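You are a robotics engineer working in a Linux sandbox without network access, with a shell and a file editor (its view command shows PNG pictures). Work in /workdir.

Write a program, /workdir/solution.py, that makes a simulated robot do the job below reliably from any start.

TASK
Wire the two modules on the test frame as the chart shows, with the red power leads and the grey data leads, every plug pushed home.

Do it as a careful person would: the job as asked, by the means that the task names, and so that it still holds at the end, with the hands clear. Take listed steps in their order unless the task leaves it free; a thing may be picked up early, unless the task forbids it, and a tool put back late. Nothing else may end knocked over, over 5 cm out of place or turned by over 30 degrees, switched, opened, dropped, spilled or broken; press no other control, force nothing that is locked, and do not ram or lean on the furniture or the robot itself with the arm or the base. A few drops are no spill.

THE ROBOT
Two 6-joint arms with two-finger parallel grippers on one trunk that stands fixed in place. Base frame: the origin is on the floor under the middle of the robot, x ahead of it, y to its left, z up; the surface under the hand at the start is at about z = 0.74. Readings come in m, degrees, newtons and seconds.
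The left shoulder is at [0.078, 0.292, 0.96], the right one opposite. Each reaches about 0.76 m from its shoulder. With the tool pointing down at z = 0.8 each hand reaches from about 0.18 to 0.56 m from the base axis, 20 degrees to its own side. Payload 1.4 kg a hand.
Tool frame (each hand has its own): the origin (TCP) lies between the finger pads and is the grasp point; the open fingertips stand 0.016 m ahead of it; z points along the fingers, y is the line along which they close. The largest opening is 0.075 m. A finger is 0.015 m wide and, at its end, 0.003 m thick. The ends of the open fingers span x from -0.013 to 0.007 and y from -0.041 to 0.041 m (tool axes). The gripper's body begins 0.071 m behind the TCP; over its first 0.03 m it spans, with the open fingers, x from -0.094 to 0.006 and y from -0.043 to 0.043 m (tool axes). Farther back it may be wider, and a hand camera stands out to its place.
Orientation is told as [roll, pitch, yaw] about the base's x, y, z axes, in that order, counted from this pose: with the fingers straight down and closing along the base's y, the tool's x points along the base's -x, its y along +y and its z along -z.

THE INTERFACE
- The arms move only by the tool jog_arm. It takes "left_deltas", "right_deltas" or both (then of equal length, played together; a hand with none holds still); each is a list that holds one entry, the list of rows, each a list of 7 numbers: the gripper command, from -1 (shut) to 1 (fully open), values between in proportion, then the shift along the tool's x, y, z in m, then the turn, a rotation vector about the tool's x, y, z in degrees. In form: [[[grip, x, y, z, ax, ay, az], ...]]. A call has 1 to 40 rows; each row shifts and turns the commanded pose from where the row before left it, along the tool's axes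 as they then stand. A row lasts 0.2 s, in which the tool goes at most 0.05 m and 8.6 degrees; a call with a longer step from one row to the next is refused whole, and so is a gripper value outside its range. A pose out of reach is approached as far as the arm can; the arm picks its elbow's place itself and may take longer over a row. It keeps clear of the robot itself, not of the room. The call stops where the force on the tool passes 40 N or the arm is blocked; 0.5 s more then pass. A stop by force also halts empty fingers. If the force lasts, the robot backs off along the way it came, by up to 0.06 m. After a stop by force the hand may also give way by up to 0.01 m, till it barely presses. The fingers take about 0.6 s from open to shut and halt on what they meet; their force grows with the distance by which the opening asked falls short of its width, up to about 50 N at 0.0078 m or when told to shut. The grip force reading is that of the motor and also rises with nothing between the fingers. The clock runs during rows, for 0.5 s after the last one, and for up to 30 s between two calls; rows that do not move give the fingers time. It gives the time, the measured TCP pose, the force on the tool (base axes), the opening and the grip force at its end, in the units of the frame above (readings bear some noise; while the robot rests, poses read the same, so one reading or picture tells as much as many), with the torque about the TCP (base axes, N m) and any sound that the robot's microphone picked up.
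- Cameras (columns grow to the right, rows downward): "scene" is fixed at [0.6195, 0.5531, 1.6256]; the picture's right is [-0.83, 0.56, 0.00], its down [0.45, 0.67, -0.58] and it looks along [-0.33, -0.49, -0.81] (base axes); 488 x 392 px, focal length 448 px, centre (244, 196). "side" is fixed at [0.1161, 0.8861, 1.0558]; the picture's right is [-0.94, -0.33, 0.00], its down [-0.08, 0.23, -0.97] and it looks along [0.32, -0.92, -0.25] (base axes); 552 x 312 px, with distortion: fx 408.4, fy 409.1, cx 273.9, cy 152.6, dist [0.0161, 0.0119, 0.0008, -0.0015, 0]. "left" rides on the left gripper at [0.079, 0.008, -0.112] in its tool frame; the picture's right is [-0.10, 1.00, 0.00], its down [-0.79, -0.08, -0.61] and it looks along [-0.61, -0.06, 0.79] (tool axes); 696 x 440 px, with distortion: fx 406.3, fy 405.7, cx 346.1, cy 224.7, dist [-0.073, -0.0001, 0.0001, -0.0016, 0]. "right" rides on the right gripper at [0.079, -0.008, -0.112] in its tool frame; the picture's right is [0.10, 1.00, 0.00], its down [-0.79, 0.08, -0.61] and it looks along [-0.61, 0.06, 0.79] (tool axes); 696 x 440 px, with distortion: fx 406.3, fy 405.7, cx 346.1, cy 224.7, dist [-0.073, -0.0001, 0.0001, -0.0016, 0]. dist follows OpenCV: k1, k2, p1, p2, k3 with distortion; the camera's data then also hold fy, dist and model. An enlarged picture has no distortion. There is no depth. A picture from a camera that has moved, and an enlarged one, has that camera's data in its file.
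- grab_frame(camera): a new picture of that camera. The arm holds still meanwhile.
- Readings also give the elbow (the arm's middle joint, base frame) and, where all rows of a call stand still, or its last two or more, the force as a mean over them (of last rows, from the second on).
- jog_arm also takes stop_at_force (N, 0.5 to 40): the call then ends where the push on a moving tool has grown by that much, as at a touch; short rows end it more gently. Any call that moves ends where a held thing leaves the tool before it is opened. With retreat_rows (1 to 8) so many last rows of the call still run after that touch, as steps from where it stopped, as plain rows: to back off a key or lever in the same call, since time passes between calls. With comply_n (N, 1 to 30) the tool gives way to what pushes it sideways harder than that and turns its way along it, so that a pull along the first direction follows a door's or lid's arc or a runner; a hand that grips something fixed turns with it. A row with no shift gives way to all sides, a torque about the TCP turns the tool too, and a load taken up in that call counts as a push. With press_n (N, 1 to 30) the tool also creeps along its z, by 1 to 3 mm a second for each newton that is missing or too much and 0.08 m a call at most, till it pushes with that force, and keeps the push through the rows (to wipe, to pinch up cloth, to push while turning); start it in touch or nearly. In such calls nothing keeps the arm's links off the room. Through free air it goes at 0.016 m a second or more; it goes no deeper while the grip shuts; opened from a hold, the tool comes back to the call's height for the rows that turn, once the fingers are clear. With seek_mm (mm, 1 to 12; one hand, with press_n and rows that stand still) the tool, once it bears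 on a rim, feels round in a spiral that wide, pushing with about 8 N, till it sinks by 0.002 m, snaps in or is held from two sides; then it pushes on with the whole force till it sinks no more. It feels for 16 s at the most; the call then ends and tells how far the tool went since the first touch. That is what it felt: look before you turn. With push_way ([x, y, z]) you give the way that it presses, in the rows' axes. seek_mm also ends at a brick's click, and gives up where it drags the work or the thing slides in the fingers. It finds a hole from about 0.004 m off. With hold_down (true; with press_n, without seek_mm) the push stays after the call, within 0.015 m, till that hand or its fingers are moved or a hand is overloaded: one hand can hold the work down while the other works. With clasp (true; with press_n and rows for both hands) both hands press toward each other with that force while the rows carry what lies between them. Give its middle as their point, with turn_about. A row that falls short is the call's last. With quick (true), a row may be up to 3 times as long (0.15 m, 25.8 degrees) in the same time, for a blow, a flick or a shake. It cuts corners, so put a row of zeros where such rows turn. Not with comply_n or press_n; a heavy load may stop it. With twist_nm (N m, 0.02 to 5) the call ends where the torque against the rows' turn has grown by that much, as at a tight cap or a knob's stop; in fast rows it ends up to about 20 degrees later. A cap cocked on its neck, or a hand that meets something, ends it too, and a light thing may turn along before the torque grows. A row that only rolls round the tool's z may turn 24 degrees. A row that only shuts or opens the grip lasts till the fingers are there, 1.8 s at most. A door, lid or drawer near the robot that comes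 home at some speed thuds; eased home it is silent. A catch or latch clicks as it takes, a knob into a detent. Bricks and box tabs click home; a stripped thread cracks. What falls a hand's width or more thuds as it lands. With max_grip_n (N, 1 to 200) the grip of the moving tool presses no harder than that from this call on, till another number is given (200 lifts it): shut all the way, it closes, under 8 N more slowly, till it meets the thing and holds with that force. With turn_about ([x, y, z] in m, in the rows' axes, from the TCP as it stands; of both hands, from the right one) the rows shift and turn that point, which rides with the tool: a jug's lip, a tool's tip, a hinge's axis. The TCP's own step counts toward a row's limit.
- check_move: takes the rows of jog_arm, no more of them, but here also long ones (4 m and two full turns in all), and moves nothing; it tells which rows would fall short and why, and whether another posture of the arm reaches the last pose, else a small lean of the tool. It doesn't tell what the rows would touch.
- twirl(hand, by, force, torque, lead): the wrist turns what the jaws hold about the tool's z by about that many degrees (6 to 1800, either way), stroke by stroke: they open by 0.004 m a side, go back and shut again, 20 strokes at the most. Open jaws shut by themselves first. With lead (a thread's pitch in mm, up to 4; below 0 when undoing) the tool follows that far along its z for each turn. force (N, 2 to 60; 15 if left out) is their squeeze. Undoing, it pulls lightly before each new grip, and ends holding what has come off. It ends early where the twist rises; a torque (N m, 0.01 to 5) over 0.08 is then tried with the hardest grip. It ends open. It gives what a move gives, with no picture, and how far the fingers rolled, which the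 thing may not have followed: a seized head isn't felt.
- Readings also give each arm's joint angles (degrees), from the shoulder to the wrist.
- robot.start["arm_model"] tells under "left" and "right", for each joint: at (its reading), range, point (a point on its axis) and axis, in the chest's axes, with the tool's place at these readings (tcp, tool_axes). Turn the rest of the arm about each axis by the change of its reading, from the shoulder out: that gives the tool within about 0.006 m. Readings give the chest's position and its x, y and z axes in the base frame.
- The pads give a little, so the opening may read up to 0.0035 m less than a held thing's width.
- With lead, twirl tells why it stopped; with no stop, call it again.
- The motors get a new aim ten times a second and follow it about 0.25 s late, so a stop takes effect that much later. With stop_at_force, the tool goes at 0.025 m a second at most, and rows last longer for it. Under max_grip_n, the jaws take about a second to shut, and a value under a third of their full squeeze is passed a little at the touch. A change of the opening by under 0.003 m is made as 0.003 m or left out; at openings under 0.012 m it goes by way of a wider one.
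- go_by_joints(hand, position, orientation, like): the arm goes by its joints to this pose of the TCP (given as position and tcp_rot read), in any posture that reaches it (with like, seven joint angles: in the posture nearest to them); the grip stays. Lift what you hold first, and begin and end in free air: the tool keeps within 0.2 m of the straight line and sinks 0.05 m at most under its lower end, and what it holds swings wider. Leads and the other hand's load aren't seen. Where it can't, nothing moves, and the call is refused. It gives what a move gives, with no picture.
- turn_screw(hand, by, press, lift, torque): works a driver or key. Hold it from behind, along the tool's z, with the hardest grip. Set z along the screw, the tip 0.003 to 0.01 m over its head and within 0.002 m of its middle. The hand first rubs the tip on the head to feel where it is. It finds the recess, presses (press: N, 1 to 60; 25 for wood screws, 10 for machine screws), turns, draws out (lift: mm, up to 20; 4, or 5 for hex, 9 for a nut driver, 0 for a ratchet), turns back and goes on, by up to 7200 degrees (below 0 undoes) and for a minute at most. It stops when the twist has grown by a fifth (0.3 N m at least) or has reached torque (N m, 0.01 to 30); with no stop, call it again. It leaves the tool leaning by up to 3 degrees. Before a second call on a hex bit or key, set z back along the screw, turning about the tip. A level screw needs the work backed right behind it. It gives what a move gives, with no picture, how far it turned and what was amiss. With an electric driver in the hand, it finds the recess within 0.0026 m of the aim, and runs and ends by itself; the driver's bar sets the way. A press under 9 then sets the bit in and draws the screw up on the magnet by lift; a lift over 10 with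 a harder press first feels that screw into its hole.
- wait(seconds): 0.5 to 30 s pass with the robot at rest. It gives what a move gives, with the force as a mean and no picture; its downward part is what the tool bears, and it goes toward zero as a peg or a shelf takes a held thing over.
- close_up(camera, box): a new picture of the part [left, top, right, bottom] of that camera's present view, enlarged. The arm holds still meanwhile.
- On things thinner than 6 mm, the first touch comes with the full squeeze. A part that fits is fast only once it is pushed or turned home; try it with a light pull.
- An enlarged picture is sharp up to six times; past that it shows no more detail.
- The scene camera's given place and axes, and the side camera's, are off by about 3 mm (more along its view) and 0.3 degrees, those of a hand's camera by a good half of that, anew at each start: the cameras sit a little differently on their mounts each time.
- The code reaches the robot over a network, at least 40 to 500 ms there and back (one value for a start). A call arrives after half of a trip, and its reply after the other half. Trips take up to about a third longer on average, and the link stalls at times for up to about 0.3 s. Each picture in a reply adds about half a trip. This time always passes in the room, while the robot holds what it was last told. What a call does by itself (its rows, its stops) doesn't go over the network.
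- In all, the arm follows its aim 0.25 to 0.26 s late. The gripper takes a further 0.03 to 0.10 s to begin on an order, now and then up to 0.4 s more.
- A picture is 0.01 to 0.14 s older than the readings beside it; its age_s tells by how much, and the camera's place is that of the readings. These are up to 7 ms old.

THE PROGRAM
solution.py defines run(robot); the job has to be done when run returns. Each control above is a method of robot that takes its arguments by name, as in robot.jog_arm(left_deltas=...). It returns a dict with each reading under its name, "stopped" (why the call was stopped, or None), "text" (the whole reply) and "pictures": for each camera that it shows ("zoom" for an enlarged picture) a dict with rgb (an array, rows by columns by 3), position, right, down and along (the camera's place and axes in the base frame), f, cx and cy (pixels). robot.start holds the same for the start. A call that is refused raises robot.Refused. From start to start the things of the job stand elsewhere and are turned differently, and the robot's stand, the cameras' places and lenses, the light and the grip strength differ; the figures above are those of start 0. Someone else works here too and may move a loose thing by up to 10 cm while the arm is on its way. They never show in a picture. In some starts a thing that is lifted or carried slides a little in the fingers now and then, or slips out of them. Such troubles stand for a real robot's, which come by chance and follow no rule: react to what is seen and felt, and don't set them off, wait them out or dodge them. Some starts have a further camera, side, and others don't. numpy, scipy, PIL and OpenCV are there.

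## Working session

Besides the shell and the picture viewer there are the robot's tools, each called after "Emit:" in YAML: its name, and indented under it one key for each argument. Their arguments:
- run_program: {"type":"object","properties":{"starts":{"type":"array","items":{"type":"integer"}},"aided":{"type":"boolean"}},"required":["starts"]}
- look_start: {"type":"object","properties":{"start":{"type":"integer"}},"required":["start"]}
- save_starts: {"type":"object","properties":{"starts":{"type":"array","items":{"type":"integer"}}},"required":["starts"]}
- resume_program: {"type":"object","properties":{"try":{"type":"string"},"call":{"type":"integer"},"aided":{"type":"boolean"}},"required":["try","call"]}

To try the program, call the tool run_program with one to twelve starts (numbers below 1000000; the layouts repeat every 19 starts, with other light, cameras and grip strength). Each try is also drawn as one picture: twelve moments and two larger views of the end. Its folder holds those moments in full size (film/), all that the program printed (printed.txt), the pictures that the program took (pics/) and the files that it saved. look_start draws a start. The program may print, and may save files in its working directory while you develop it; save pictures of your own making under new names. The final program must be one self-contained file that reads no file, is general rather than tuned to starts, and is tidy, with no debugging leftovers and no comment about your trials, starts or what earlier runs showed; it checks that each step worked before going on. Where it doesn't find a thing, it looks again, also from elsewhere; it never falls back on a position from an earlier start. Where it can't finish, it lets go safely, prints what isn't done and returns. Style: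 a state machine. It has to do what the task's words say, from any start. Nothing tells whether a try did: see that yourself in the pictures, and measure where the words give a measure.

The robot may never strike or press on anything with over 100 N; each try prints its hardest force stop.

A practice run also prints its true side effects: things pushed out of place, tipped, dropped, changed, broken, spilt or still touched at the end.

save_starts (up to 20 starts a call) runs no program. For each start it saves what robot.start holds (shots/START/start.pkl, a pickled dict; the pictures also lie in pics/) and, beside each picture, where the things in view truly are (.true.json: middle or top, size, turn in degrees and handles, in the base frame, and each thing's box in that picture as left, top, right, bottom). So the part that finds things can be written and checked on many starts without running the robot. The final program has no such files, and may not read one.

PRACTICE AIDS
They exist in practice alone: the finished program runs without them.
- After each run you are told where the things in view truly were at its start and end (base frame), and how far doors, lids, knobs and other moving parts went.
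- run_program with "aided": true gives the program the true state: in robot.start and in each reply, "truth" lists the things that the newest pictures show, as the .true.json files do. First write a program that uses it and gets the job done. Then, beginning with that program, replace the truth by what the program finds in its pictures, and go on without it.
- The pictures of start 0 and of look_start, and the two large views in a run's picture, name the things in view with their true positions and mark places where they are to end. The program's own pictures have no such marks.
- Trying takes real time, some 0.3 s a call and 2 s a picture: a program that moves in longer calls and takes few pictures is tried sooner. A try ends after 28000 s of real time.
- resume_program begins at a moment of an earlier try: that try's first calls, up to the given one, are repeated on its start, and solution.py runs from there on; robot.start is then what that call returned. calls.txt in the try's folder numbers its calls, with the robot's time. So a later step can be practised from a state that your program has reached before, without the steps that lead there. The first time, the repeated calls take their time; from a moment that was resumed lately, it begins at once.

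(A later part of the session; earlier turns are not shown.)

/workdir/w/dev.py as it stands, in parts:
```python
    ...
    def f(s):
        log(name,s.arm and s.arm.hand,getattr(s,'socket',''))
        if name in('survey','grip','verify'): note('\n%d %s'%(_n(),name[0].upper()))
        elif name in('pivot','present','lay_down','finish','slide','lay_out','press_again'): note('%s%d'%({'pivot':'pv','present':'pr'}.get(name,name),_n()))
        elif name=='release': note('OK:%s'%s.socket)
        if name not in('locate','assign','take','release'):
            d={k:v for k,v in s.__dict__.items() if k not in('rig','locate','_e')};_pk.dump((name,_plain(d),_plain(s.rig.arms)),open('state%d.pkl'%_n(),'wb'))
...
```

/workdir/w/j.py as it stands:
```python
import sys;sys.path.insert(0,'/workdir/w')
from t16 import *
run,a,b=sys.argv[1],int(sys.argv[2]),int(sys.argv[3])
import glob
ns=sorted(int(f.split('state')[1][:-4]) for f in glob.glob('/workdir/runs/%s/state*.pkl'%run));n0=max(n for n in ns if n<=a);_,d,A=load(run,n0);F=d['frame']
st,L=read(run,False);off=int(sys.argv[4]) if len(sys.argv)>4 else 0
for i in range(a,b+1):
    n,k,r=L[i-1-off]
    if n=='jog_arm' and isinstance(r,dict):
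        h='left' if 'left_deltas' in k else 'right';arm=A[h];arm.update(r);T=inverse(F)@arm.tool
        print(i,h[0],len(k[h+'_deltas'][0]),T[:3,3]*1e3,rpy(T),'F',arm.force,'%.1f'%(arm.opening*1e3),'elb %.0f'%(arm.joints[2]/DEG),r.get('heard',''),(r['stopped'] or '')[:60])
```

Emit:
run_program:
  starts: [58,60,61,62,64,66,67,68,69,70,71,72]
  aided: true

```text
start 58: the program ran to its end; ended at 1128 s after 715 calls; force stops 0; side effects: none; picture: runs/051_start58/film.png
truly, at the start (base frame, m): red power lead middle [0.401, 0.383, 0.744]; power plug middle [0.306, 0.449, 0.746], turned -116.0 degrees; power plug middle [0.288, 0.411, 0.746], turned -113.0 degrees; red power lead middle [0.427, 0.318, 0.744]; power plug middle [0.315, 0.286, 0.746], turned -66.0 degrees; power plug middle [0.334, 0.25, 0.746], turned -62.0 degrees; grey data lead middle [0.308, -0.136, 0.745]; data plug middle [0.212, -0.069, 0.746], turned -95.0 degrees; data plug middle [0.208, -0.111, 0.746], turned -95.0 degrees; grey data lead middle [0.311, -0.211, 0.743]; data plug middle [0.192, -0.219, 0.746], turned -55.0 degrees; data plug middle [0.215, -0.254, 0.746], turned -55.0 degrees; wiring chart middle [0.66, 0.105, 0.873], turned -79.0 degrees; relay middle [0.305, 0.545, 0.752], turned -89.0 degrees
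truly, at the end (base frame, m): red power lead middle [0.368, 0.149, 0.773]; power plug middle [0.359, 0.26, 0.75], turned -172.0 degrees; power plug middle [0.326, 0.254, 0.748], turned -159.0 degrees; red power lead middle [0.415, 0.049, 0.813]; power plug middle [0.422, -0.041, 0.789], turned -90.0 degrees; power plug middle [0.322, 0.067, 0.793], turned -90.0 degrees; grey data lead middle [0.408, 0.019, 0.798]; data plug middle [0.422, -0.09, 0.789], turned -91.0 degrees; data plug middle [0.422, 0.17, 0.789], turned -91.0 degrees; grey data lead middle [0.313, -0.214, 0.743]; data plug middle [0.192, -0.219, 0.746], turned -56.0 degrees; data plug middle [0.218, -0.254, 0.746], turned -63.0 degrees; relay middle [0.305, 0.545, 0.752], turned -89.0 degrees; fuse middle [0.225, 0.595, 0.752], turned -87.0 degrees; receiver card middle [0.305, 0.62, 0.749], turned -94.0 degrees; hub board middle [0.385, 0.625, 0.75], turned -87.0 degrees
Setback: the plug isn't where it was seen
Setback: the plug isn't where it was seen
Setback: the plug isn't where it was seen
Setback: the plug isn't where it was seen
Setback: the plug isn't where it was seen
Setback: the plug isn't where it was seen
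Setback: the plug isn't where it was seen
Setback: the plug isn't where it was seen
Setback: the plug isn't where it was seen
Setback: the plug isn't where it was seen
Setback: the plug isn't where it was seen
Setback: the plug isn't where it was seen
Setback: the plug isn't where it was seen
Setback: the plug isn't where it was seen
Setback: the plug isn't where it was seen
Setback: the plug isn't where it was seen
Setback: the plug isn't where it was seen
Not done: the lead from blue 5 V to A.
Not done: the lead from Y to green IN.

start 60: the program ran to its end; ended at 1541 s after 981 calls; force stops 0; side effects: none; picture: runs/051_start60/film.png
truly, at the start (base frame, m): red power lead middle [0.33, 0.305, 0.743]; power plug middle [0.219, 0.343, 0.746], turned -102.0 degrees; power plug middle [0.215, 0.301, 0.746], turned -97.0 degrees; red power lead middle [0.293, 0.18, 0.743]; power plug middle [0.18, 0.186, 0.746], turned -84.0 degrees; power plug middle [0.18, 0.141, 0.746], turned -74.0 degrees; grey data lead middle [0.453, -0.263, 0.743]; data plug middle [0.338, -0.245, 0.746], turned -89.0 degrees; data plug middle [0.339, -0.287, 0.746], turned -89.0 degrees; grey data lead middle [0.48, -0.396, 0.743]; data plug middle [0.364, -0.398, 0.746], turned -79.0 degrees; data plug middle [0.373, -0.439, 0.746], turned -79.0 degrees; relay middle [0.305, 0.495, 0.752], turned -89.0 degrees; wiring chart middle [0.692, -0.092, 0.873], turned -98.0 degrees; fuse middle [0.225, 0.545, 0.752], turned -87.0 degrees; receiver card middle [0.305, 0.57, 0.749], turned -94.0 degrees
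truly, at the end (base frame, m): red power lead middle [0.422, -0.012, 0.809]; power plug middle [0.422, -0.092, 0.789], turned -89.0 degrees; power plug middle [0.322, 0.017, 0.793], turned -90.0 degrees; red power lead middle [0.293, 0.18, 0.743]; power plug middle [0.18, 0.186, 0.746], turned -84.0 degrees; power plug middle [0.18, 0.141, 0.746], turned -74.0 degrees; grey data lead middle [0.459, -0.009, 0.825]; data plug middle [0.423, -0.139, 0.79], turned -90.0 degrees; data plug middle [0.422, 0.12, 0.789], turned -91.0 degrees; grey data lead middle [0.48, -0.396, 0.743]; data plug middle [0.364, -0.398, 0.746], turned -79.0 degrees; data plug middle [0.373, -0.439, 0.746], turned -79.0 degrees; relay middle [0.305, 0.495, 0.752], turned -89.0 degrees; fuse middle [0.225, 0.545, 0.752], turned -87.0 degrees; receiver card middle [0.305, 0.57, 0.749], turned -94.0 degrees; fuse middle [0.225, 0.6, 0.752], turned -91.0 degrees
Setback: no loose power plug is to be seen
Setback: no loose power plug is to be seen
Setback: no loose power plug is to be seen
Setback: no loose power plug is to be seen
Setback: no loose power plug is to be seen
Setback: no loose power plug is to be seen
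Setback: no loose power plug is to be seen
Setback: no loose power plug is to be seen
Setback: no loose power plug is to be seen
Setback: no loose power plug is to be seen
Setback: no loose power plug is to be seen
Setback: no loose power plug is to be seen
Setback: no loose power plug is to be seen
Setback: no loose power plug is to be seen
Setback: no loose power plug is to be seen
Setback: no loose power plug is to be seen
Setback: no loose power plug is to be seen
Not done: the lead from blue 5 V to A.
Not done: the lead from Y to green IN.

start 61: the program ran to its end; ended at 1154 s after 666 calls; force stops 0; side effects: none; picture: runs/051_start61/film.png
truly, at the start (base frame, m): red power lead middle [0.52, 0.306, 0.743]; power plug middle [0.416, 0.358, 0.746], turned -106.0 degrees; power plug middle [0.404, 0.318, 0.746], turned -106.0 degrees; red power lead middle [0.586, 0.239, 0.743]; power plug middle [0.47, 0.25, 0.746], turned -85.0 degrees; power plug middle [0.474, 0.208, 0.746], turned -85.0 degrees; grey data lead middle [0.382, -0.2, 0.745]; data plug middle [0.297, -0.143, 0.746], turned -60.0 degrees; data plug middle [0.319, -0.179, 0.746], turned -60.0 degrees; grey data lead middle [0.514, -0.418, 0.743]; data plug middle [0.426, -0.342, 0.746], turned -121.0 degrees; data plug middle [0.405, -0.378, 0.746], turned -121.0 degrees; relay middle [0.405, 0.495, 0.752], turned -89.0 degrees
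truly, at the end (base frame, m): red power lead middle [0.503, 0.129, 0.883]; power plug middle [0.422, 0.113, 0.793], turned -91.0 degrees; power plug middle [0.522, 0.072, 0.789], turned -89.0 degrees; red power lead middle [0.527, -0.021, 0.807]; power plug middle [0.522, -0.092, 0.789], turned -88.0 degrees; power plug middle [0.422, 0.017, 0.793], turned -91.0 degrees; grey data lead middle [0.508, -0.028, 0.803]; data plug middle [0.522, 0.12, 0.789], turned -91.0 degrees; data plug middle [0.523, -0.14, 0.79], turned -90.0 degrees; grey data lead middle [0.51, -0.05, 0.809]; data plug middle [0.422, -0.131, 0.787], turned -90.0 degrees; data plug middle [0.522, -0.044, 0.789], turned -89.0 degrees; fuse middle [0.325, 0.545, 0.752], turned -87.0 degrees; relay middle [0.405, 0.495, 0.752], turned -89.0 degrees
All leads are plugged in.

start 62: the program ran to its end; ended at 895 s after 640 calls; force stops 5, the hardest at 47 N; side effects: none; picture: runs/051_start62/film.png
truly, at the start (base frame, m): red power lead middle [0.446, 0.267, 0.743]; power plug middle [0.36, 0.345, 0.746], turned -122.0 degrees; power plug middle [0.338, 0.309, 0.746], turned -122.0 degrees; red power lead middle [0.323, 0.195, 0.743]; power plug middle [0.209, 0.216, 0.746], turned -90.0 degrees; power plug middle [0.209, 0.174, 0.746], turned -90.0 degrees; grey data lead middle [0.325, -0.25, 0.743]; grey data lead middle [0.311, -0.401, 0.743]; data plug middle [0.211, -0.343, 0.746], turned -109.0 degrees; wiring chart middle [0.684, 0.106, 0.873], turned -80.0 degrees
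truly, at the end (base frame, m): red power lead middle [0.404, 0.128, 0.883]; power plug middle [0.322, 0.113, 0.793], turned -90.0 degrees; power plug middle [0.422, 0.072, 0.789], turned -89.0 degrees; red power lead middle [0.423, -0.016, 0.81]; power plug middle [0.422, -0.092, 0.789], turned -88.0 degrees; power plug middle [0.322, 0.017, 0.793], turned -90.0 degrees; grey data lead middle [0.458, -0.009, 0.815]; data plug middle [0.422, -0.14, 0.789], turned -90.0 degrees; data plug middle [0.422, 0.12, 0.789], turned -91.0 degrees; grey data lead middle [0.405, -0.046, 0.81]; data plug middle [0.322, -0.131, 0.787], turned -90.0 degrees; data plug middle [0.422, -0.044, 0.789], turned -90.0 degrees; power supply middle [0.475, 0.575, 0.755], turned -87.0 degrees
All leads are plugged in.

start 64: the program ran to its end; ended at 1204 s after 813 calls; force stops 0; side effects: none; picture: runs/051_start64/film.png
truly, at the start (base frame, m): red power lead middle [0.422, 0.229, 0.743]; power plug middle [0.321, 0.285, 0.746], turned -109.0 degrees; power plug middle [0.307, 0.246, 0.746], turned -109.0 degrees; red power lead middle [0.345, 0.158, 0.743]; power plug middle [0.229, 0.152, 0.746], turned -77.0 degrees; power plug middle [0.239, 0.111, 0.746], turned -77.0 degrees; grey data lead middle [0.392, -0.334, 0.743]; data plug middle [0.277, -0.325, 0.746], turned -84.0 degrees; data plug middle [0.281, -0.366, 0.746], turned -84.0 degrees; grey data lead middle [0.299, -0.431, 0.743]; data plug middle [0.196, -0.377, 0.746], turned -107.0 degrees; data plug middle [0.184, -0.417, 0.746], turned -107.0 degrees; wiring chart middle [0.665, -0.112, 0.873], turned -87.0 degrees; relay middle [0.305, 0.395, 0.752], turned -89.0 degrees
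truly, at the end (base frame, m): red power lead middle [0.402, 0.03, 0.884]; power plug middle [0.322, 0.013, 0.793], turned -91.0 degrees; power plug middle [0.422, -0.028, 0.789], turned -89.0 degrees; red power lead middle [0.42, -0.112, 0.81]; power plug middle [0.422, -0.192, 0.789], turned -89.0 degrees; power plug middle [0.322, -0.083, 0.793], turned -90.0 degrees; grey data lead middle [0.457, -0.111, 0.817]; data plug middle [0.422, -0.24, 0.789], turned -89.0 degrees; data plug middle [0.422, 0.02, 0.789], turned -91.0 degrees; grey data lead middle [0.424, -0.16, 0.835]; data plug middle [0.323, -0.231, 0.787], turned -90.0 degrees; data plug middle [0.422, -0.144, 0.789], turned -90.0 degrees; relay middle [0.305, 0.395, 0.752], turned -89.0 degrees; hub board middle [0.385, 0.475, 0.75], turned -87.0 degrees; power supply middle [0.475, 0.475, 0.755], turned -87.0 degrees
Setback: the plug can't be turned in the hand
Setback: the plug isn't held by its faces
Setback: no clear grasp of the plug
All leads are plugged in.

start 66: the program ran to its end; ended at 1565 s after 1101 calls; force stops 3, the hardest at 45 N; side effects: tw red1 b is still touched; tw red1 is still touched; tw grey0 is still touched; picture: runs/051_start66/film.png
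truly, at the start (base frame, m): red power lead middle [0.353, 0.358, 0.743]; power plug middle [0.239, 0.335, 0.746], turned -68.0 degrees; power plug middle [0.255, 0.296, 0.746], turned -68.0 degrees; red power lead middle [0.283, 0.173, 0.745]; power plug middle [0.218, 0.141, 0.746], turned -111.0 degrees; power plug middle [0.203, 0.101, 0.746], turned -111.0 degrees; grey data lead middle [0.363, -0.203, 0.743]; data plug middle [0.262, -0.242, 0.746], turned -65.0 degrees; grey data lead middle [0.481, -0.403, 0.743]; data plug middle [0.383, -0.341, 0.746], turned -112.0 degrees; data plug middle [0.368, -0.38, 0.746], turned -112.0 degrees; wiring chart middle [0.676, 0.027, 0.873], turned -84.0 degrees; relay middle [0.305, 0.495, 0.752], turned -89.0 degrees
truly, at the end (base frame, m): red power lead middle [0.355, 0.089, 0.787]; power plug middle [0.422, 0.072, 0.789], turned -91.0 degrees; power plug middle [0.21, -0.001, 0.754], turned 106.0 degrees; red power lead middle [0.447, -0.125, 0.779]; power plug middle [0.37, -0.217, 0.748], turned -172.0 degrees; power plug middle [0.422, -0.092, 0.799], turned 91.0 degrees; grey data lead middle [0.449, -0.009, 0.799]; data plug middle [0.422, -0.139, 0.789], turned -89.0 degrees; data plug middle [0.422, 0.119, 0.789], turned -91.0 degrees; grey data lead middle [0.481, -0.403, 0.743]; data plug middle [0.383, -0.341, 0.746], turned -112.0 degrees; data plug middle [0.368, -0.38, 0.746], turned -112.0 degrees; wiring chart middle [0.676, 0.027, 0.873], turned -84.0 degrees; relay middle [0.305, 0.495, 0.752], turned -89.0 degrees; hub board middle [0.385, 0.575, 0.75], turned -87.0 degrees
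Setback: the plug doesn't go in
Setback: the plug isn't where it was seen
Setback: the plug isn't where it was seen
Setback: the plug isn't held by its faces
Setback: the plug isn't held by its faces
Setback: the plug doesn't go in
Setback: the plug isn't where it was seen
Setback: the plug isn't where it was seen

start 67: the program ran to its end; ended at 1285 s after 855 calls; force stops 3, the hardest at 46 N; side effects: none; picture: runs/051_start67/film.png
truly, at the start (base frame, m): red power lead middle [0.535, 0.412, 0.743]; power plug middle [0.419, 0.407, 0.746], turned -77.0 degrees; power plug middle [0.429, 0.366, 0.746], turned -77.0 degrees; red power lead middle [0.355, 0.199, 0.743]; power plug middle [0.239, 0.2, 0.746], turned -80.0 degrees; power plug middle [0.246, 0.159, 0.746], turned -80.0 degrees; grey data lead middle [0.456, -0.229, 0.743]; data plug middle [0.34, -0.238, 0.746], turned -75.0 degrees; data plug middle [0.351, -0.278, 0.746], turned -75.0 degrees; grey data lead middle [0.367, -0.329, 0.743]; data plug middle [0.268, -0.266, 0.746], turned -110.0 degrees; data plug middle [0.254, -0.305, 0.746], turned -110.0 degrees; wiring chart middle [0.745, -0.032, 0.873], turned -96.0 degrees; relay middle [0.355, 0.495, 0.752], turned -89.0 degrees
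truly, at the end (base frame, m): red power lead middle [0.455, 0.129, 0.883]; power plug middle [0.373, 0.113, 0.793], turned -90.0 degrees; power plug middle [0.472, 0.072, 0.789], turned -90.0 degrees; red power lead middle [0.458, -0.037, 0.796]; power plug middle [0.372, 0.017, 0.793], turned -90.0 degrees; power plug middle [0.472, -0.092, 0.789], turned -90.0 degrees; grey data lead middle [0.516, -0.003, 0.802]; data plug middle [0.472, -0.14, 0.789], turned -90.0 degrees; data plug middle [0.472, 0.12, 0.789], turned -91.0 degrees; grey data lead middle [0.477, -0.073, 0.815]; data plug middle [0.372, -0.131, 0.787], turned -90.0 degrees; data plug middle [0.472, -0.045, 0.79], turned -90.0 degrees; relay middle [0.355, 0.495, 0.752], turned -89.0 degrees; fuse middle [0.275, 0.545, 0.752], turned -87.0 degrees; receiver card middle [0.355, 0.57, 0.749], turned -94.0 degrees; fuse middle [0.275, 0.6, 0.752], turned -91.0 degrees
Setback: stopped in row 2 (left hand): the held thing left the tool; the commanded pose is now the measured one
Setback: stopped in row 12 (left hand): the held thing left the tool; the commanded pose is now the measured one
All leads are plugged in.

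start 68: the program ran to its end; ended at 913 s after 618 calls; force stops 0; side effects: none; picture: runs/051_start68/film.png
truly, at the start (base frame, m): red power lead middle [0.379, 0.304, 0.743]; power plug middle [0.299, 0.387, 0.746], turned -126.0 degrees; power plug middle [0.274, 0.353, 0.746], turned -126.0 degrees; red power lead middle [0.37, 0.237, 0.747]; power plug middle [0.275, 0.292, 0.746], turned -119.0 degrees; power plug middle [0.254, 0.256, 0.746], turned -119.0 degrees; grey data lead middle [0.479, -0.168, 0.745]; data plug middle [0.363, -0.165, 0.746], turned -77.0 degrees; data plug middle [0.372, -0.206, 0.746], turned -77.0 degrees; grey data lead middle [0.449, -0.222, 0.743]; data plug middle [0.346, -0.274, 0.746], turned -53.0 degrees; data plug middle [0.371, -0.308, 0.746], turned -53.0 degrees; relay middle [0.355, 0.545, 0.752], turned -89.0 degrees; wiring chart middle [0.731, 0.155, 0.873], turned -89.0 degrees
truly, at the end (base frame, m): red power lead middle [0.454, 0.179, 0.883]; power plug middle [0.373, 0.163, 0.793], turned -90.0 degrees; power plug middle [0.472, 0.122, 0.789], turned -90.0 degrees; red power lead middle [0.469, 0.036, 0.814]; power plug middle [0.472, -0.042, 0.789], turned -89.0 degrees; power plug middle [0.373, 0.067, 0.793], turned -91.0 degrees; grey data lead middle [0.485, 0.052, 0.806]; data plug middle [0.472, 0.17, 0.789], turned -91.0 degrees; data plug middle [0.472, -0.09, 0.789], turned -90.0 degrees; grey data lead middle [0.471, -0.014, 0.836]; data plug middle [0.373, -0.081, 0.787], turned -90.0 degrees; data plug middle [0.472, 0.006, 0.789], turned -91.0 degrees; relay middle [0.355, 0.545, 0.752], turned -89.0 degrees; hub board middle [0.435, 0.625, 0.75],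 turned -87.0 degrees
Setback: stopped in row 6 (right hand): the held thing left the tool; the commanded pose is now the measured one
All leads are plugged in.

start 69: the program ran to its end; ended at 922 s after 647 calls; force stops 0; side effects: none; picture: runs/051_start69/film.png
truly, at the start (base frame, m): red power lead middle [0.374, 0.322, 0.743]; power plug middle [0.26, 0.301, 0.746], turned -69.0 degrees; power plug middle [0.275, 0.262, 0.746], turned -69.0 degrees; red power lead middle [0.498, 0.154, 0.743]; power plug middle [0.398, 0.211, 0.746], turned -112.0 degrees; power plug middle [0.382, 0.173, 0.746], turned -112.0 degrees; grey data lead middle [0.321, -0.239, 0.745]; data plug middle [0.24, -0.16, 0.746], turned -86.0 degrees; data plug middle [0.243, -0.202, 0.746], turned -86.0 degrees; grey data lead middle [0.357, -0.308, 0.743]; data plug middle [0.25, -0.263, 0.746], turned -103.0 degrees; data plug middle [0.241, -0.304, 0.746], turned -102.0 degrees; relay middle [0.355, 0.445, 0.752], turned -89.0 degrees; wiring chart middle [0.74, -0.069, 0.873], turned -94.0 degrees
truly, at the end (base frame, m): red power lead middle [0.457, 0.084, 0.877]; power plug middle [0.372, 0.063, 0.793], turned -90.0 degrees; power plug middle [0.472, 0.022, 0.789], turned -89.0 degrees; red power lead middle [0.47, -0.064, 0.815]; power plug middle [0.472, -0.142, 0.789], turned -88.0 degrees; power plug middle [0.372, -0.033, 0.793], turned -89.0 degrees; grey data lead middle [0.486, -0.062, 0.801]; data plug middle [0.472, 0.07, 0.789], turned -90.0 degrees; data plug middle [0.472, -0.19, 0.789], turned -90.0 degrees; grey data lead middle [0.438, -0.079, 0.826]; data plug middle [0.372, -0.181, 0.787], turned -89.0 degrees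; data plug middle [0.472, -0.094, 0.789], turned -90.0 degrees; relay middle [0.355, 0.445, 0.752], turned -89.0 degrees; fuse middle [0.275, 0.495, 0.752], turned -87.0 degrees
All leads are plugged in.

start 70: the program ran to its end; ended at 1452 s after 844 calls; force stops 1, the hardest at 43 N; side effects: none; picture: runs/051_start70/film.png
truly, at the start (base frame, m): red power lead middle [0.51, 0.302, 0.743]; power plug middle [0.431, 0.388, 0.746], turned -127.0 degrees; power plug middle [0.406, 0.354, 0.746], turned -127.0 degrees; red power lead middle [0.404, 0.216, 0.743]; power plug middle [0.288, 0.221, 0.746], turned -82.0 degrees; power plug middle [0.294, 0.18, 0.746], turned -82.0 degrees; grey data lead middle [0.61, -0.258, 0.746]; data plug middle [0.502, -0.219, 0.747], turned -96.0 degrees; data plug middle [0.492, -0.266, 0.747], turned -99.0 degrees; grey data lead middle [0.59, -0.276, 0.744]; data plug middle [0.48, -0.316, 0.746], turned -58.0 degrees; data plug middle [0.503, -0.351, 0.746], turned -61.0 degrees; relay middle [0.405, 0.495, 0.752], turned -89.0 degrees; wiring chart middle [0.777, 0.095, 0.873], turned -78.0 degrees
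truly, at the end (base frame, m): red power lead middle [0.501, 0.125, 0.887]; power plug middle [0.422, 0.113, 0.793], turned -90.0 degrees; power plug middle [0.522, 0.072, 0.789], turned -89.0 degrees; red power lead middle [0.507, -0.012, 0.801]; power plug middle [0.522, -0.092, 0.789], turned 90.0 degrees; power plug middle [0.422, 0.017, 0.793], turned -91.0 degrees; grey data lead middle [0.532, -0.014, 0.804]; data plug middle [0.522, -0.14, 0.789], turned -91.0 degrees; data plug middle [0.522, 0.12, 0.789], turned 89.0 degrees; grey data lead middle [0.362, -0.314, 0.744]; data plug middle [0.469, -0.269, 0.747], turned 116.0 degrees; data plug middle [0.467, -0.344, 0.746], turned 69.0 degrees; relay middle [0.405, 0.495, 0.752], turned -89.0 degrees
Setback: no clear grasp of the plug
Setback: no clear grasp of the plug
Setback: no clear grasp of the plug
Setback: the plug isn't where it was seen
Setback: the plug isn't where it was seen
Setback: the plug isn't where it was seen
Setback: no clear grasp of the plug
Setback: no clear grasp of the plug
Setback: no clear grasp of the plug
Setback: no clear grasp of the plug
Setback: no clear grasp of the plug
Setback: no clear grasp of the plug
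Setback: no clear grasp of the plug
Setback: no clear grasp of the plug
Setback: no clear grasp of the plug
Setback: no clear grasp of the plug
Setback: no clear grasp of the plug
Not done: the lead from Y to green IN.

start 71: the program ran to its end; ended at 1061 s after 683 calls; force stops 1, the hardest at 43 N; side effects: none; picture: runs/051_start71/film.png
truly, at the start (base frame, m): red power lead middle [0.532, 0.244, 0.743]; power plug middle [0.445, 0.32, 0.746], turned -121.0 degrees; power plug middle [0.423, 0.284, 0.746], turned -121.0 degrees; red power lead middle [0.353, 0.147, 0.76]; power plug middle [0.256, 0.205, 0.746], turned -101.0 degrees; power plug middle [0.248, 0.164, 0.746], turned -101.0 degrees; grey data lead middle [0.375, -0.26, 0.743]; data plug middle [0.279, -0.195, 0.746], turned -114.0 degrees; data plug middle [0.262, -0.233, 0.746], turned -114.0 degrees; grey data lead middle [0.402, -0.42, 0.743]; data plug middle [0.301, -0.362, 0.746], turned -110.0 degrees; data plug middle [0.287, -0.402, 0.746], turned -110.0 degrees
truly, at the end (base frame, m): red power lead middle [0.452, 0.125, 0.887]; power plug middle [0.372, 0.113, 0.793], turned -90.0 degrees; power plug middle [0.472, 0.072, 0.789], turned -89.0 degrees; red power lead middle [0.446, -0.039, 0.787]; power plug middle [0.472, -0.091, 0.789], turned -89.0 degrees; power plug middle [0.373, 0.017, 0.793], turned -90.0 degrees; grey data lead middle [0.517, -0.009, 0.819]; data plug middle [0.472, -0.14, 0.789], turned -90.0 degrees; data plug middle [0.472, 0.12, 0.789], turned -91.0 degrees; grey data lead middle [0.473, -0.064, 0.812]; data plug middle [0.372, -0.131, 0.787], turned -90.0 degrees; data plug middle [0.471, -0.043, 0.79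], turned -90.0 degrees
All leads are plugged in.

start 72: the program ran to its end; ended at 979 s after 667 calls; force stops 0; side effects: none; picture: runs/051_start72/film.png
truly, at the start (base frame, m): red power lead middle [0.381, 0.318, 0.743]; power plug middle [0.297, 0.273, 0.746], turned -82.0 degrees; power plug middle [0.303, 0.231, 0.746], turned -82.0 degrees; red power lead middle [0.497, 0.246, 0.743]; power plug middle [0.397, 0.297, 0.746], turned -115.0 degrees; power plug middle [0.38, 0.259, 0.746], turned -114.0 degrees; grey data lead middle [0.399, -0.142, 0.744]; data plug middle [0.293, -0.103, 0.746], turned -60.0 degrees; data plug middle [0.314, -0.14, 0.746], turned -60.0 degrees; grey data lead middle [0.515, -0.253, 0.743]; data plug middle [0.4, -0.268, 0.746], turned -72.0 degrees; data plug middle [0.413, -0.308, 0.746], turned -72.0 degrees
truly, at the end (base frame, m): red power lead middle [0.492, 0.212, 0.822]; power plug middle [0.422, 0.163, 0.793], turned -90.0 degrees; power plug middle [0.522, 0.122, 0.789], turned -89.0 degrees; red power lead middle [0.519, 0.036, 0.801]; power plug middle [0.522, -0.042, 0.789], turned -89.0 degrees; power plug middle [0.422, 0.067, 0.793], turned -91.0 degrees; grey data lead middle [0.509, 0.023, 0.802]; data plug middle [0.522, 0.17, 0.789], turned -91.0 degrees; data plug middle [0.522, -0.09, 0.789], turned -91.0 degrees; grey data lead middle [0.522, -0.012, 0.831]; data plug middle [0.423, -0.081, 0.787], turned -90.0 degrees; data plug middle [0.522, 0.006, 0.789], turned -91.0 degrees
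Setback: the plug isn't where it was seen
Setback: the plug isn't where it was seen
All leads are plugged in.
```

```bash
cd /workdir; cat > w/s <<'E'
#!/bin/bash
# s RUN [starts...] : summaries, with insertions shortened unless FULL=1
cd /workdir; r=$1; shift; for d in $(if [ $# -gt 0 ]; then for k in $@; do echo runs/${r}_start$k; done; else ls -d runs/${r}_start*; fi); do echo "== ${d#runs/} $(cat $d/sum.txt)"; done | python3 -c "
import sys,re,os
last=None
for l in sys.stdin:
    if not os.environ.get('FULL'):
        l=re.sub(r'\(-?[\d.]+,-?[\d.]+\) (\* )?t-?[\d.]+,-?[\d.]+,',r'\1t',l);l=re.sub(r'\|-?\d*','',l);l=re.sub(r' f[789]\.\d','',l)
    l=l.replace('the plug ','').replace('stopped in row','row');print(l.rstrip()[:420])"
E
w/s 051 58 60 66 70 | awk '!/^[0-9]+ S !!/ || c++<6'
```

```text
== 051_start58
32 S d(-109,-107,h-5,t4,r-1)q0l15 H80(9,13) lay_out55 pv61 pr80 H17(-3,18) t6.6 * F-0.2 OK:green OUT
112 S d(50,-313,h54,t1,r0)q0l30 H65(3,17) pv132 pr148 H24(-6,19) t6.1 * F-0.5 OK:X
176 G <pop> pr183 H20(-4,14) f6.6 t2.6 * F-0.3 OK:blue IN
209 S p(13,210,h28,t-3,r-0)q0l30 H56(5,18) lay_out225 pv230 pr245 H18(-3,21) t4.1 * F-0.3 OK:A
269 S p(54,252,h-20,t-3,r10)q0l25 H60(10,20) pv284 pr299 H24(1,25) t7.7 t7.6 t4.1 * F-0.2 OK:green 5 V
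349 G <pop> pr355 H19(-2,12) t5.5 * F-0.1 OK:C
381 S p(38,211,h-86,t8,r-0)q9l99 slide388 !!396:isn't where it was seen!!
400 S p(40,211,h-85,t12,r-0)q9l99 slide407 !!415:isn't where it was seen!!
419 S p(17,203,h-79,t4,r-0)q9l99 slide426 !!434:isn't where it was seen!!
438 S p(40,212,h-85,t12,r-0)q9l99 slide445 !!453:isn't where it was seen!!
457 S p(15,203,h-79,t7,r0)q9l99 slide464 !!472:isn't where it was seen!!
476 S p(40,210,h-86,t12,r-0)q9l99 slide483 !!491:isn't where it was seen!!
495 S p(15,203,h-78,t5,r-0)q9l99 slide502 !!510:isn't where it was seen!!
514 S p(40,211,h-85,t12,r-0)q9l99 slide521 !!529:isn't where it was seen!!
533 S p(14,203,h-77,t4,r-0)q9l99 slide540 !!548:isn't where it was seen!!
552 S p(41,211,h-85,t10,r-0)q9l99 slide559 !!567:isn't where it was seen!!
571 S p(14,203,h-77,t4,r-0)q9l99 slide578 p(5,214,h-69,t4,r-0)q9l99 slide587 !!595:isn't where it was seen!!
599 S p(5,214,h-70,t9,r0)q9l99 slide606 !!614:isn't where it was seen!!
618 S p(5,215,h-70,t10,r0)q9l99 slide625 !!633:isn't where it was seen!!
637 S p(4,214,h-69,t8,r-180)q9l99 slide644 !!652:isn't where it was seen!!
656 S p(4,214,h-69,t8,r1)q9l99 slide663 !!671:isn't where it was seen!!
675 S p(4,214,h-69,t8,r-180)q9l99 slide682 !!690:isn't where it was seen!!
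694 S p(37,219,h-82,t15,r-0)q9l99 slide701 !!709:isn't where it was seen!! finish713 END714
== 051_start60
32 S d(17,-235,h1,t2,r-0)q0l35 H60(4,17) pv48 pr64 H23(-5,18) * t1.2 OK:green OUT
85 S d(33,-258,h18,t5,r-180)q2l35 H60(4,17) pv100 pr114 H31(-1,19) t6.4 * F-0.2 OK:blue IN
142 S p(-106,311,h-8,t1,r-0)q0l35 H56(3,18) pv173 pr188 H15(-4,21) t6.3 * F-0.3 OK:A
214 S p(-14,275,h-41,t1,r0)q0l25 H67(6,18) pv244 pr259 H23(-2,21) t4.4 * F-0.5 OK:green 5 V
283 G <pop> pr289 H18(-3,12) t7.4 t6.2 * F-0.4 OK:C
326 S !!360:no loose power plug is to be seen!!
363 S !!399:no loose power plug is to be seen!!
402 S !!437:no loose power plug is to be seen!!
440 S !!475:no loose power plug is to be seen!!
478 S !!514:no loose power plug is to be seen!!
517 S !!553:no loose power plug is to be seen!!
== 051_start66
32 S d(-77,-193,h25,t1,r0)q0l5 H86(8,13) pv48 pr68 H19(-5,17) t6.4 * F-0.2 OK:green OUT
94 S d(13,-212,h11,t1,r0)q0l-5 H96(11,10) pv109 pr128 H34(0,19) t4.8 F1.5 H1.2 H1.1 pr154 H29(0,20) f6.8 t6.7 * F-0.2 OK:blue IN
180 S p(-119,111,h-21,t-4,r-1)q0l5 H85(9,13) pv204 pr223 H27(-4,21) t6.5 F3.4 H-9.9 H-3.9 pr254 H97(2,14) pv261 pr280 H34(-9,21) f33.4 pr292 H31(-9,19) f21.5 pr304 !!304:doesn't go in!! lay_down307
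311 S p(-123,215,h103,t-0,r-1)q9l99 slide333 !!341:isn't where it was seen!!
345 S p(-39,273,h-148,t25,r166)q9l99 slide365 !!373:isn't where it was seen!!
377 S p(-69,306,h29,t3,r-1)q0l35 H56(3,17) pv406 pr421 H22(-4,20) t4.2 * F-0.5 OK:A
449 S p(4,228,h42,t-3,r-9)q0l25 H72(3,18) pv464 pr480 H23(-6,23) t5.6 * F-0.4 OK:green 5 V
506 G <pop> pr512 H18(-3,12) t4.2 * F-0.2 OK:C
544 S p(-63,277,h-63,t1,r0)q0l20 H70(8,16) pv570 pr586 H28(-1,22) t3.1 * F-0.3 OK:blue 5 V
616 S
648 G <pop> lay_out655 pr661 H18(-3,12) t7.8 t4.4 * F-0.1 OK:blue 5 V
700 V blue IN=1.2 C=None C=None
706 G !!711:isn't held by its faces!!
714 V blue IN=0.9 blue 5 V=0.9 green OUT=0.5 green 5 V=0.2
723 S p(-28,318,h-26,t-5,r-1)q0l30 H71(8,16) pv751 pr768 H29(-1,21) t4.3 * F-0.6 OK:C
794 S
827 G <pop> lay_out834 pr840 H18(-4,11) t3.8 * F-0.3 OK:blue 5 V
864 V blue IN=0.8 C=None C=None
870 G !!875:isn't held by its faces!!
878 V blue IN=0.7 blue 5 V=0.5 green OUT=0.6 green 5 V=0.2
887 S p(-44,300,h-36,t-2,r0)q0l20 H70(8,15) pv915 pr932 H37(1,23) f25.8 pr944 H38(-0,25) f30.6 pr956 H40(-0,24) f39.6 pr968 H37(-0,25) f28.2 pr980 !!980:doesn't go in!! lay_down983
987 S p(-114,8,h4,t17,r146)q9l99 slide1008 !!1016:isn't where it was seen!!
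1020 S p(-113,9,h4,t16,r145)q9l99 slide1041 !!1049:isn't where it was seen!!
1053 S
1072 G <pop> lay_out1079 pr1085 H18(-6,12) (-0.2,-0.1) LIMIT END1101
== 051_start70
35 S d(81,-209,h-7,t1,r1)q0l5 H93(12,11) lay_out51 pv56 pr76 H10(-1,17) t6.5 * F0.0 OK:green OUT
108 S d(47,-334,h160,t2,r1)q9l99 slide116 !!116:no clear grasp of the plug!!
120 S d(47,-335,h160,t1,r1)q9l99 slide128 !!128:no clear grasp of the plug!!
132 S d(47,-335,h160,t2,r1)q9l99 slide140 !!140:no clear grasp of the plug!!
144 S
150 G <pop> lay_out156 pr161 H23(-3,12) t4.4 * F-0.4 OK:green OUT
193 S d(-14,-275,h-9,t-2,r91)q3l30 H60(2,15) pv208 pr224 H22(-9,13) t7.0 * F0.0 OK:X
250 G <pop> pr257 H19(-2,12) t6.4 F3.6 * H-0.2 OK:blue IN
283 S p(-127,189,h7,t-3,r0)q0l10 H80(8,14) pv302 pr321 H12(-3,21) t6.1 * F-0.5 OK:A
347 S p(-38,212,h-16,t-3,r30)q9l99 slide355 !!363:isn't where it was seen!!
367 S p(-38,212,h-16,t-3,r30)q9l99 slide375 !!383:isn't where it was seen!!
387 S p(-38,212,h-16,t-3,r30)q9l99 slide395 !!403:isn't where it was seen!!
407 S
413 G <pop> lay_out419 pr424 H69(2,16) pv431 pr447 H20(-6,20) t4.8 * F-0.1 OK:A
479 S p(-25,298,h-45,t-2,r77)q3l10 H74(7,14) pv494 pr512 H12(-5,18) t4.6 * F-0.0 OK:C
536 G <pop> pr543 H20(-3,12) t6.7 * F-0.2 OK:green 5 V
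567 G <pop> pr574 H18(-3,11) t4.0 * F-0.2 OK:C
600 S p(-16,365,h-38,t-3,r0)q0l30 H54(4,17) pv614 pr629 H21(-4,20) t5.1 * F-0.2 OK:blue 5 V
655 S p(81,258,h-43,t3,r0)q0l10 H81(10,13) pv675 pr694 H10(-2,22) t4.9 * F-0.3 OK:A
720 S d(49,-260,h-155,t0,r1)q9l99 slide728 !!728:no clear grasp of the plug!!
732 S d(49,-259,h-156,t2,r179)q9l99 slide739 !!739:no clear grasp of the plug!!
743 S d(49,-259,h-156,t1,r178)q9l99 slide750 !!750:no clear grasp of the plug!!
754 S d(50,-260,h-156,t1,r-2)q9l99 slide761 !!761:no clear grasp of the plug!!
765 S d(47,-335,h159,t2,r1)q9l99 slide772 !!772:no clear grasp of the plug!!
776 S d(49,-260,h-156,t1,r-1)q9l99 slide783 !!783:no clear grasp of the plug!!
787 S d(47,-335,h159,t2,r1)q9l99 slide794 !!794:no clear grasp of the plug!!
798 S d(50,-260,h-155,t-1,r-1)q9l99 slide805 !!805:no clear grasp of the plug!!
809 S d(46,-335,h159,t2,r1)q9l99 slide816 !!816:no clear grasp of the plug!!
820 S d(50,-259,h-155,t1,r1)q9l99 slide827 !!827:no clear grasp of the plug!!
831 S d(47,-334,h159,t2,r1)q9l99 slide838 !!838:no clear grasp of the plug!! finish842 END843
```

```bash
cd /workdir; ls runs/051_start58/*s.jpg | head -6 | tr '\n' ' '; ls runs/051_start70/*s.jpg | head -4 | tr '\n' ' ';  ls runs/051_start66/*s.jpg | tr '\n' ' '; w/m 4 0.8 $(ls runs/051_start58/*s.jpg | head -5 | tail -4) $(ls runs/051_start70/*s.jpg | head -2) $(ls runs/051_start70/*s.jpg | sed -n '8p;9p')
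```

```text
runs/051_start58/v046s.jpg runs/051_start58/v123s.jpg runs/051_start58/v216s.jpg runs/051_start58/v275s.jpg runs/051_start58/v386s.jpg runs/051_start58/v397s.jpg runs/051_start70/v042s.jpg runs/051_start70/v114s.jpg runs/051_start70/v117s.jpg runs/051_start70/v126s.jpg runs/051_start66/v039s.jpg runs/051_start66/v1006s.jpg runs/051_start66/v100s.jpg runs/051_start66/v1017s.jpg runs/051_start66/v1039s.jpg runs/051_start66/v1050s.jpg runs/051_start66/v1072s.jpg runs/051_start66/v1102s.jpg runs/051_start66/v195s.jpg runs/051_start66/v305s.jpg runs/051_start66/v331s.jpg runs/051_start66/v342s.jpg runs/051_start66/v363s.jpg runs/051_start66/v374s.jpg runs/051_start66/v397s.jpg runs/051_start66/v455s.jpg runs/051_start66/v561s.jpg runs/051_start66/v648s.jpg runs/051_start66/v712s.jpg runs/051_start66/v742s.jpg runs/051_start66/v827s.jpg runs/051_start66/v876s.jpg runs/051_start66/v906s.jpg runs/051_start66/v981s.jpg 
```

View /workdir/w/a.png

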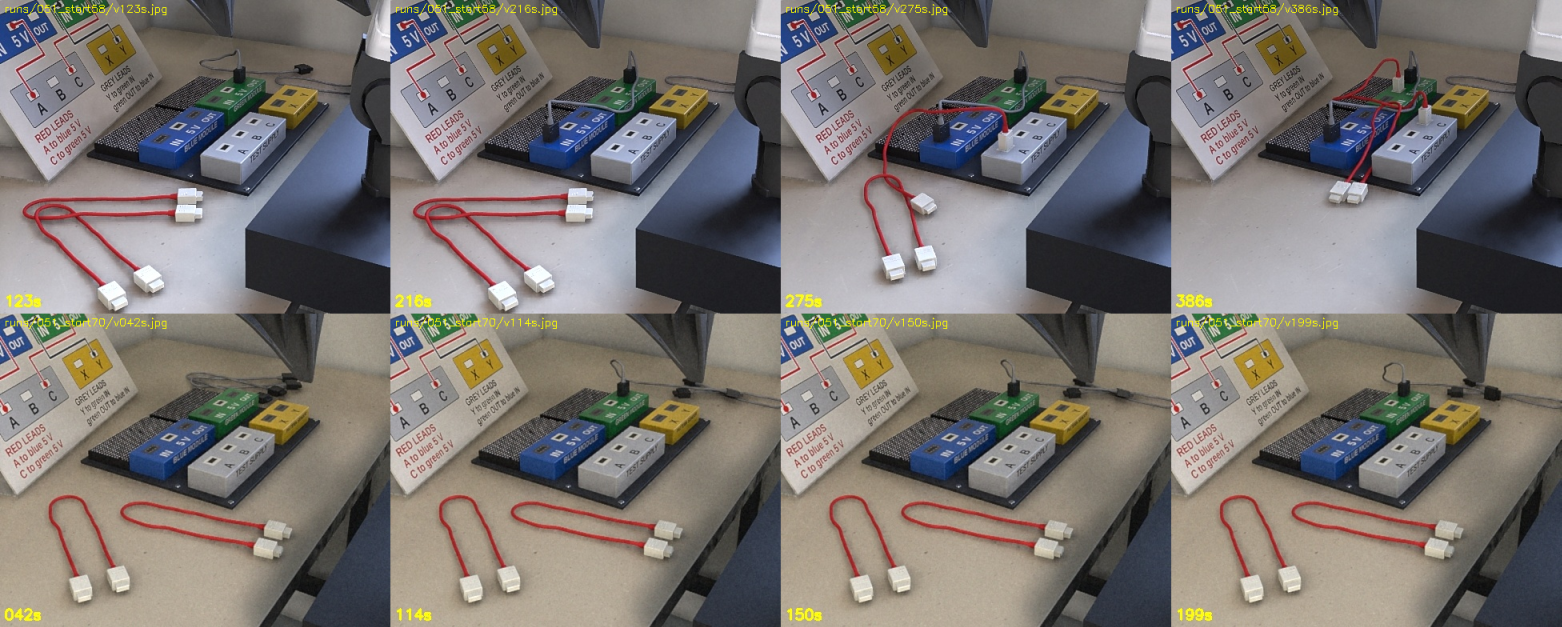

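```bash
cd /workdir; python3 w/j.py 051_start58 389 395; python3 w/j.py 051_start70 356 362;python3 w/j.py 051_start66 334 340; grep -n "^\[3[58][58]\]  *slide\|^\[333\]  *slide" runs/051_start{58,70,66}/log.txt; w/m 3 0.7 runs/051_start58/v{388,396}.jpg runs/051_start70/v{355,116}.jpg runs/051_start66/v{333,365}.jpg
```

```text
389 l 12 [ 37.7 212.3  44.2] [ 0.  -5.  -0.3] F [ 0.  -0.1  2. ] 0.0 elb 124  
390 l 3 [ 38.1 209.   35.9] [ 0.  -4.8 -0.2] F [-2.9  0.3  1. ] 0.0 elb 125  
391 l 1 [ 39.2 210.2  32.6] [-0.  -4.9 -0.1] F [-0.3 -0.4  1.2] 0.0 elb 125  
392 l 3 [ 39.  210.1  31. ] [-0.  -4.9 -0.1] F [-1.  -0.5  1.3] 0.0 elb 125  
393 l 7 [ 62.5 228.4  28.9] [-0.1 -5.1 -0.1] F [-2.8 -0.5  1.7] 0.0 elb 119  
394 l 5 [ 61.3 230.   48. ] [-0.1 -4.9 -0.1] F [-0.6 -0.7 -2. ] 0.0 elb 118  
395 l 11 [ 54.2 240.5  72.5] [  0.3   0.1 -60.2] F [ 3.3 -1.2 -1. ] 75.0 elb 118  
356 l 6 [-38.7 213.3  51.4] [ 0.1 -5.1  1.2] F [-0.1 -0.2  1.9] 0.0 elb 110  
357 l 3 [-37.3 211.8  42.4] [ 0.1 -5.   1.2] F [-2.1  0.9  1.3] 0.0 elb 110  
358 l 1 [-36.8 212.7  39.6] [ 0.1 -4.9  1.3] F [-2.   0.5  0.4] 0.0 elb 110  
359 l 3 [-36.9 212.4  39.1] [ 0.1 -4.9  1.3] F [-0.5  0.4  1.2] 0.0 elb 110  
360 l 7 [-13.6 232.3  34.9] [ 0.1 -5.1  1.4] F [-2.3 -0.2  0.9] 0.0 elb 106  
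361 l 5 [-14.  231.3  53.7] [ 0.2 -4.8  1.3] F [ 0.6  0.6 -2.8] 0.0 elb 104  
362 l 5 [-28.3 236.2  77.2] [ -0.1  -0.3 -14.4] F [-1.6  0.8  0.6] 74.8 elb 101  
334 l 18 [-121.9  214.4   42.3] [-0.5 -4.9  0.3] F [-0.4  1.1  2.2] 0.0 elb 155  
335 l 3 [-122.   214.5   42.3] [-0.5 -4.9  0.3] F [-0.2 -0.5  1.9] 0.0 elb 155  
336 l 4 [-122.   214.5   42.3] [-0.4 -4.9  0.3] F [-1.2 -0.7  2. ] 0.0 elb 155  
337 l 3 [-122.   214.2   41.6] [-0.4 -4.9  0.3] F [-0.4 -0.4  1.1] 0.0 elb 155  
338 l 17 [-41.2 214.   34.4] [-0.2 -4.9  0.3] F [-2.2  1.7  1. ] 0.0 elb 139  
339 l 5 [-41.2 214.1  54.2] [-0.1 -4.7  0.1] F [1.1 0.4 0.3] 0.0 elb 138  
340 l 12 [-50.1 203.5  72.7] [ 0.   0.  59.9] F [ 1.3 -1.3  2.1] 75.0 elb 140  
runs/051_start58/log.txt:320:[388] slide left C
runs/051_start58/log.txt:321:[388]   slide (array([23. , 19.3,  0. ]), array([ 0., -5.,  0.])) 0.1s
runs/051_start70/log.txt:314:[355] slide left A
runs/051_start70/log.txt:315:[355]   slide (array([23. , 19.3,  0. ]), array([ 0., -5.,  0.])) 0.1s
runs/051_start66/log.txt:271:[333] slide left A
runs/051_start66/log.txt:272:[333]   slide (array([80.,  0.,  0.]), array([ 0., -5.,  0.])) 0.8s
```

View /workdir/w/a.png

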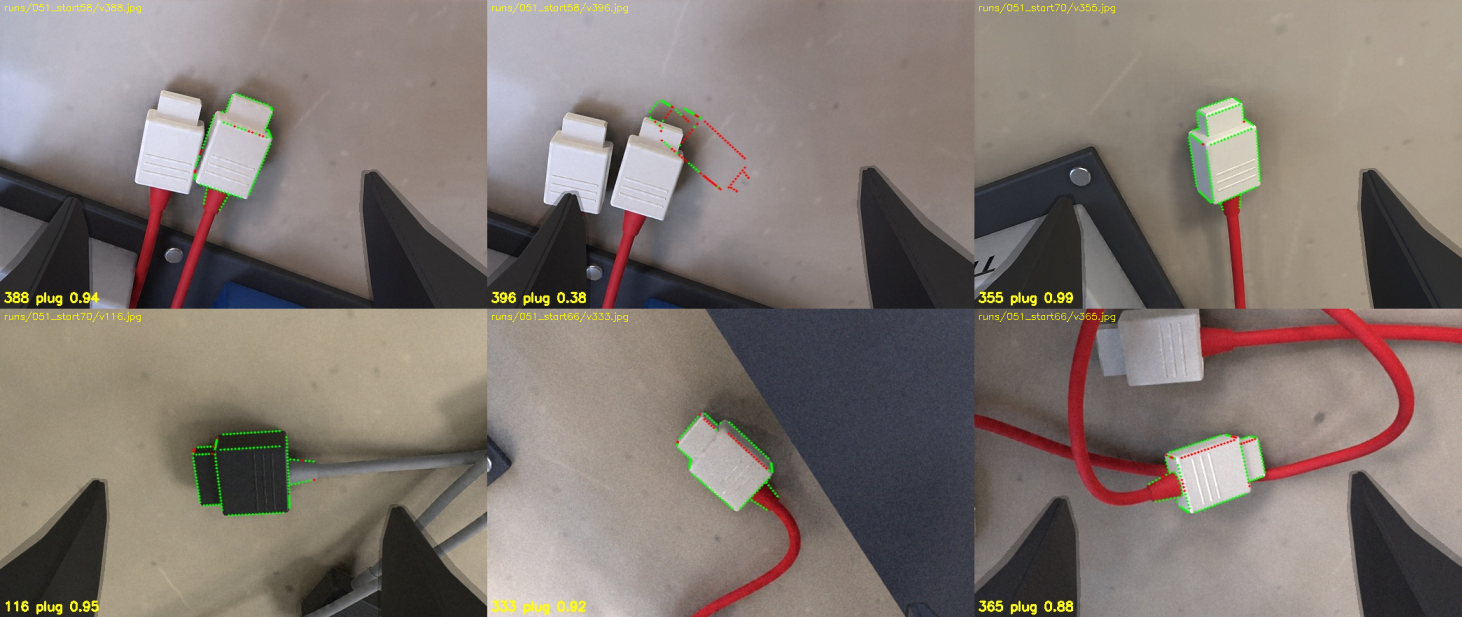

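```bash
cd /workdir; sed -n '/^\[223\] present/,/^\[304\]/p' runs/051_start66/log.txt | cut -c1-170 | grep -v "plug \[" | head -60; w/m 4 0.6 runs/051_start66/v{229,237,243,245,247,249,251,253,260,286,291,305s}.jpg 2>&1 | tail -1
```

```text
[223] present left A
[225]   frame [-0.  -0.1 -0.1  0.2 -0.4  0.5] 0.90 181 0.2s
[230]   held lean 26.9 [-3.8  0.2 20.9] open 19.0
[230]   held lean 29.5 [-6.2  0.2 25.2] open 19.0
[230] feel left A
[232]   jog  [-3.9  3.1 17.7] 19.0  
[234]   frame [-0.1 -0.   0.1  0.7  0.7 -0.3] 0.94 67 0.2s
[234]   miss [-1.  -2.7 -0.1 -4.8  1.6 -8.8] [-2.1  2.1  1.8] true h 7
[234] insert left A
[238]   frame [-0.1 -0.1  0.1  1.   0.3 -0.1] 0.94 65 0.2s
[238]   miss [ 0.2  0.2 -0.1  0.2 -0.3 -9.5] [0.2 0.3 1.2] true h 9
[240]   frame [-0.  -0.2 -0.1  0.  -0.4  0.1] 0.93 64 0.2s
[240]   miss [-0.  -0.1 -0.2 -0.8  0.9 -9.9] [ 1.7 -1.7 -1.1] true h 10
[242]   frame [-0.1 -0.1 -0.1 -0.  -0.5  0.1] 0.96 66 0.2s
[242]   miss [  0.   -0.3  -0.2  -1.6   0.2 -10.7] [-0.8  2.2 -0.1] true h 10
[243]   jog  [-2.8  1.4 22.5] 19.0  
[245]   frame [ 0.   0.   0.2  1.   0.7 -0.6] 0.92 62 0.2s
[245]   miss [-0.4 -0.8  0.7 -3.6 -0.3 -6.5] [-3.9  2.2  7.1] true h 6
[246]   jog  [ 3.3 -2.1 30.9] 19.0  
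[247]   jog  [-1.8  0.4 16.1] 19.0  
[248]   frame [-0.2  0.4 -0.1 -1.9 -0.7 -1.4] 0.92 63 0.2s
[248]   miss [ -0.9  -2.1   0.6 -10.1  -0.5  -3.4] [-1.8  0.4 16.1] true h 4
[249]   jog  [13.3 -0.5 27.2] 19.0  
[250]   jog  [ 9.1  1.7 19.9] 19.0  
[251]   frame [ 0.2  0.8 -0.1 -3.1  0.5 -3.9] 0.51 33 0.2s
[251]   miss [-0.5 -2.2  0.5 -9.9  0.6  9.9] [ 9.1  1.7 19.9] true h -1
[252]   jog  [-1.1  2.1  9.6] 19.0  stopped in row 9 (left hand): the force on the tool passed its limit at 41 N (the readings are from after the stop); the commanded pos
[253]   frame [-0.2  0.5 -0.4 -3.4 -1.5 -1.3] 0.92 65 0.2s
[253]   miss [  1.2  -6.6  -0.4 -28.9  -5.6   3.9] [-1.1  2.1  9.6] true h -1
[254] present left A
[256]   frame [-0.1 -0.1 -0.   0.1 -0.2  0.3] 0.88 180 0.3s
[261]   held lean 22.9 [-0.7  0.3 25.3] open 19.0
[261]   held lean 97.0 [ 2.1  0.1 13.9] open 19.0
[261] pivot left A
[263]   frame [ 0.1 -0.   0.2  0.8  1.3 -0.7] 0.88 148 0.3s
[280] present left A
[282]   frame [-0.1 -0.1 -0.1 -0.1 -0.3  0.3] 0.87 180 0.2s
[287]   held lean 34.2 [-9.4 -0.1 20.9] open 19.0
[287] feel left A
[291]   frame [-0.1 -0.1 -0.1 -0.2 -0.5  0.6] 0.98 87 0.2s
[291]   miss [  0.2  -0.6  -0.5   0.1  -2.6 -33.4] [ 3.2 -2.8 -1. ] true h 34
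[292] present left A
[294]   frame [-0.  -0.1 -0.1 -0.4 -0.4 -0.1] 0.89 185 0.3s
[299]   held lean 31.1 [-8.6  0.1 19.1] open 19.0
[299]   held lean 31.1 [-8.6  0.1 19.1] open 19.0
[299] feel left A
[303]   frame [-0.  -0.1  0.2  1.4  0.7  0.3] 0.96 74 0.2s
[303]   miss [  1.1  -0.9  -0.2   2.   -2.9 -21.5] [ 0.1 -1.3 -1.3] true h 22
[304] present left A
```

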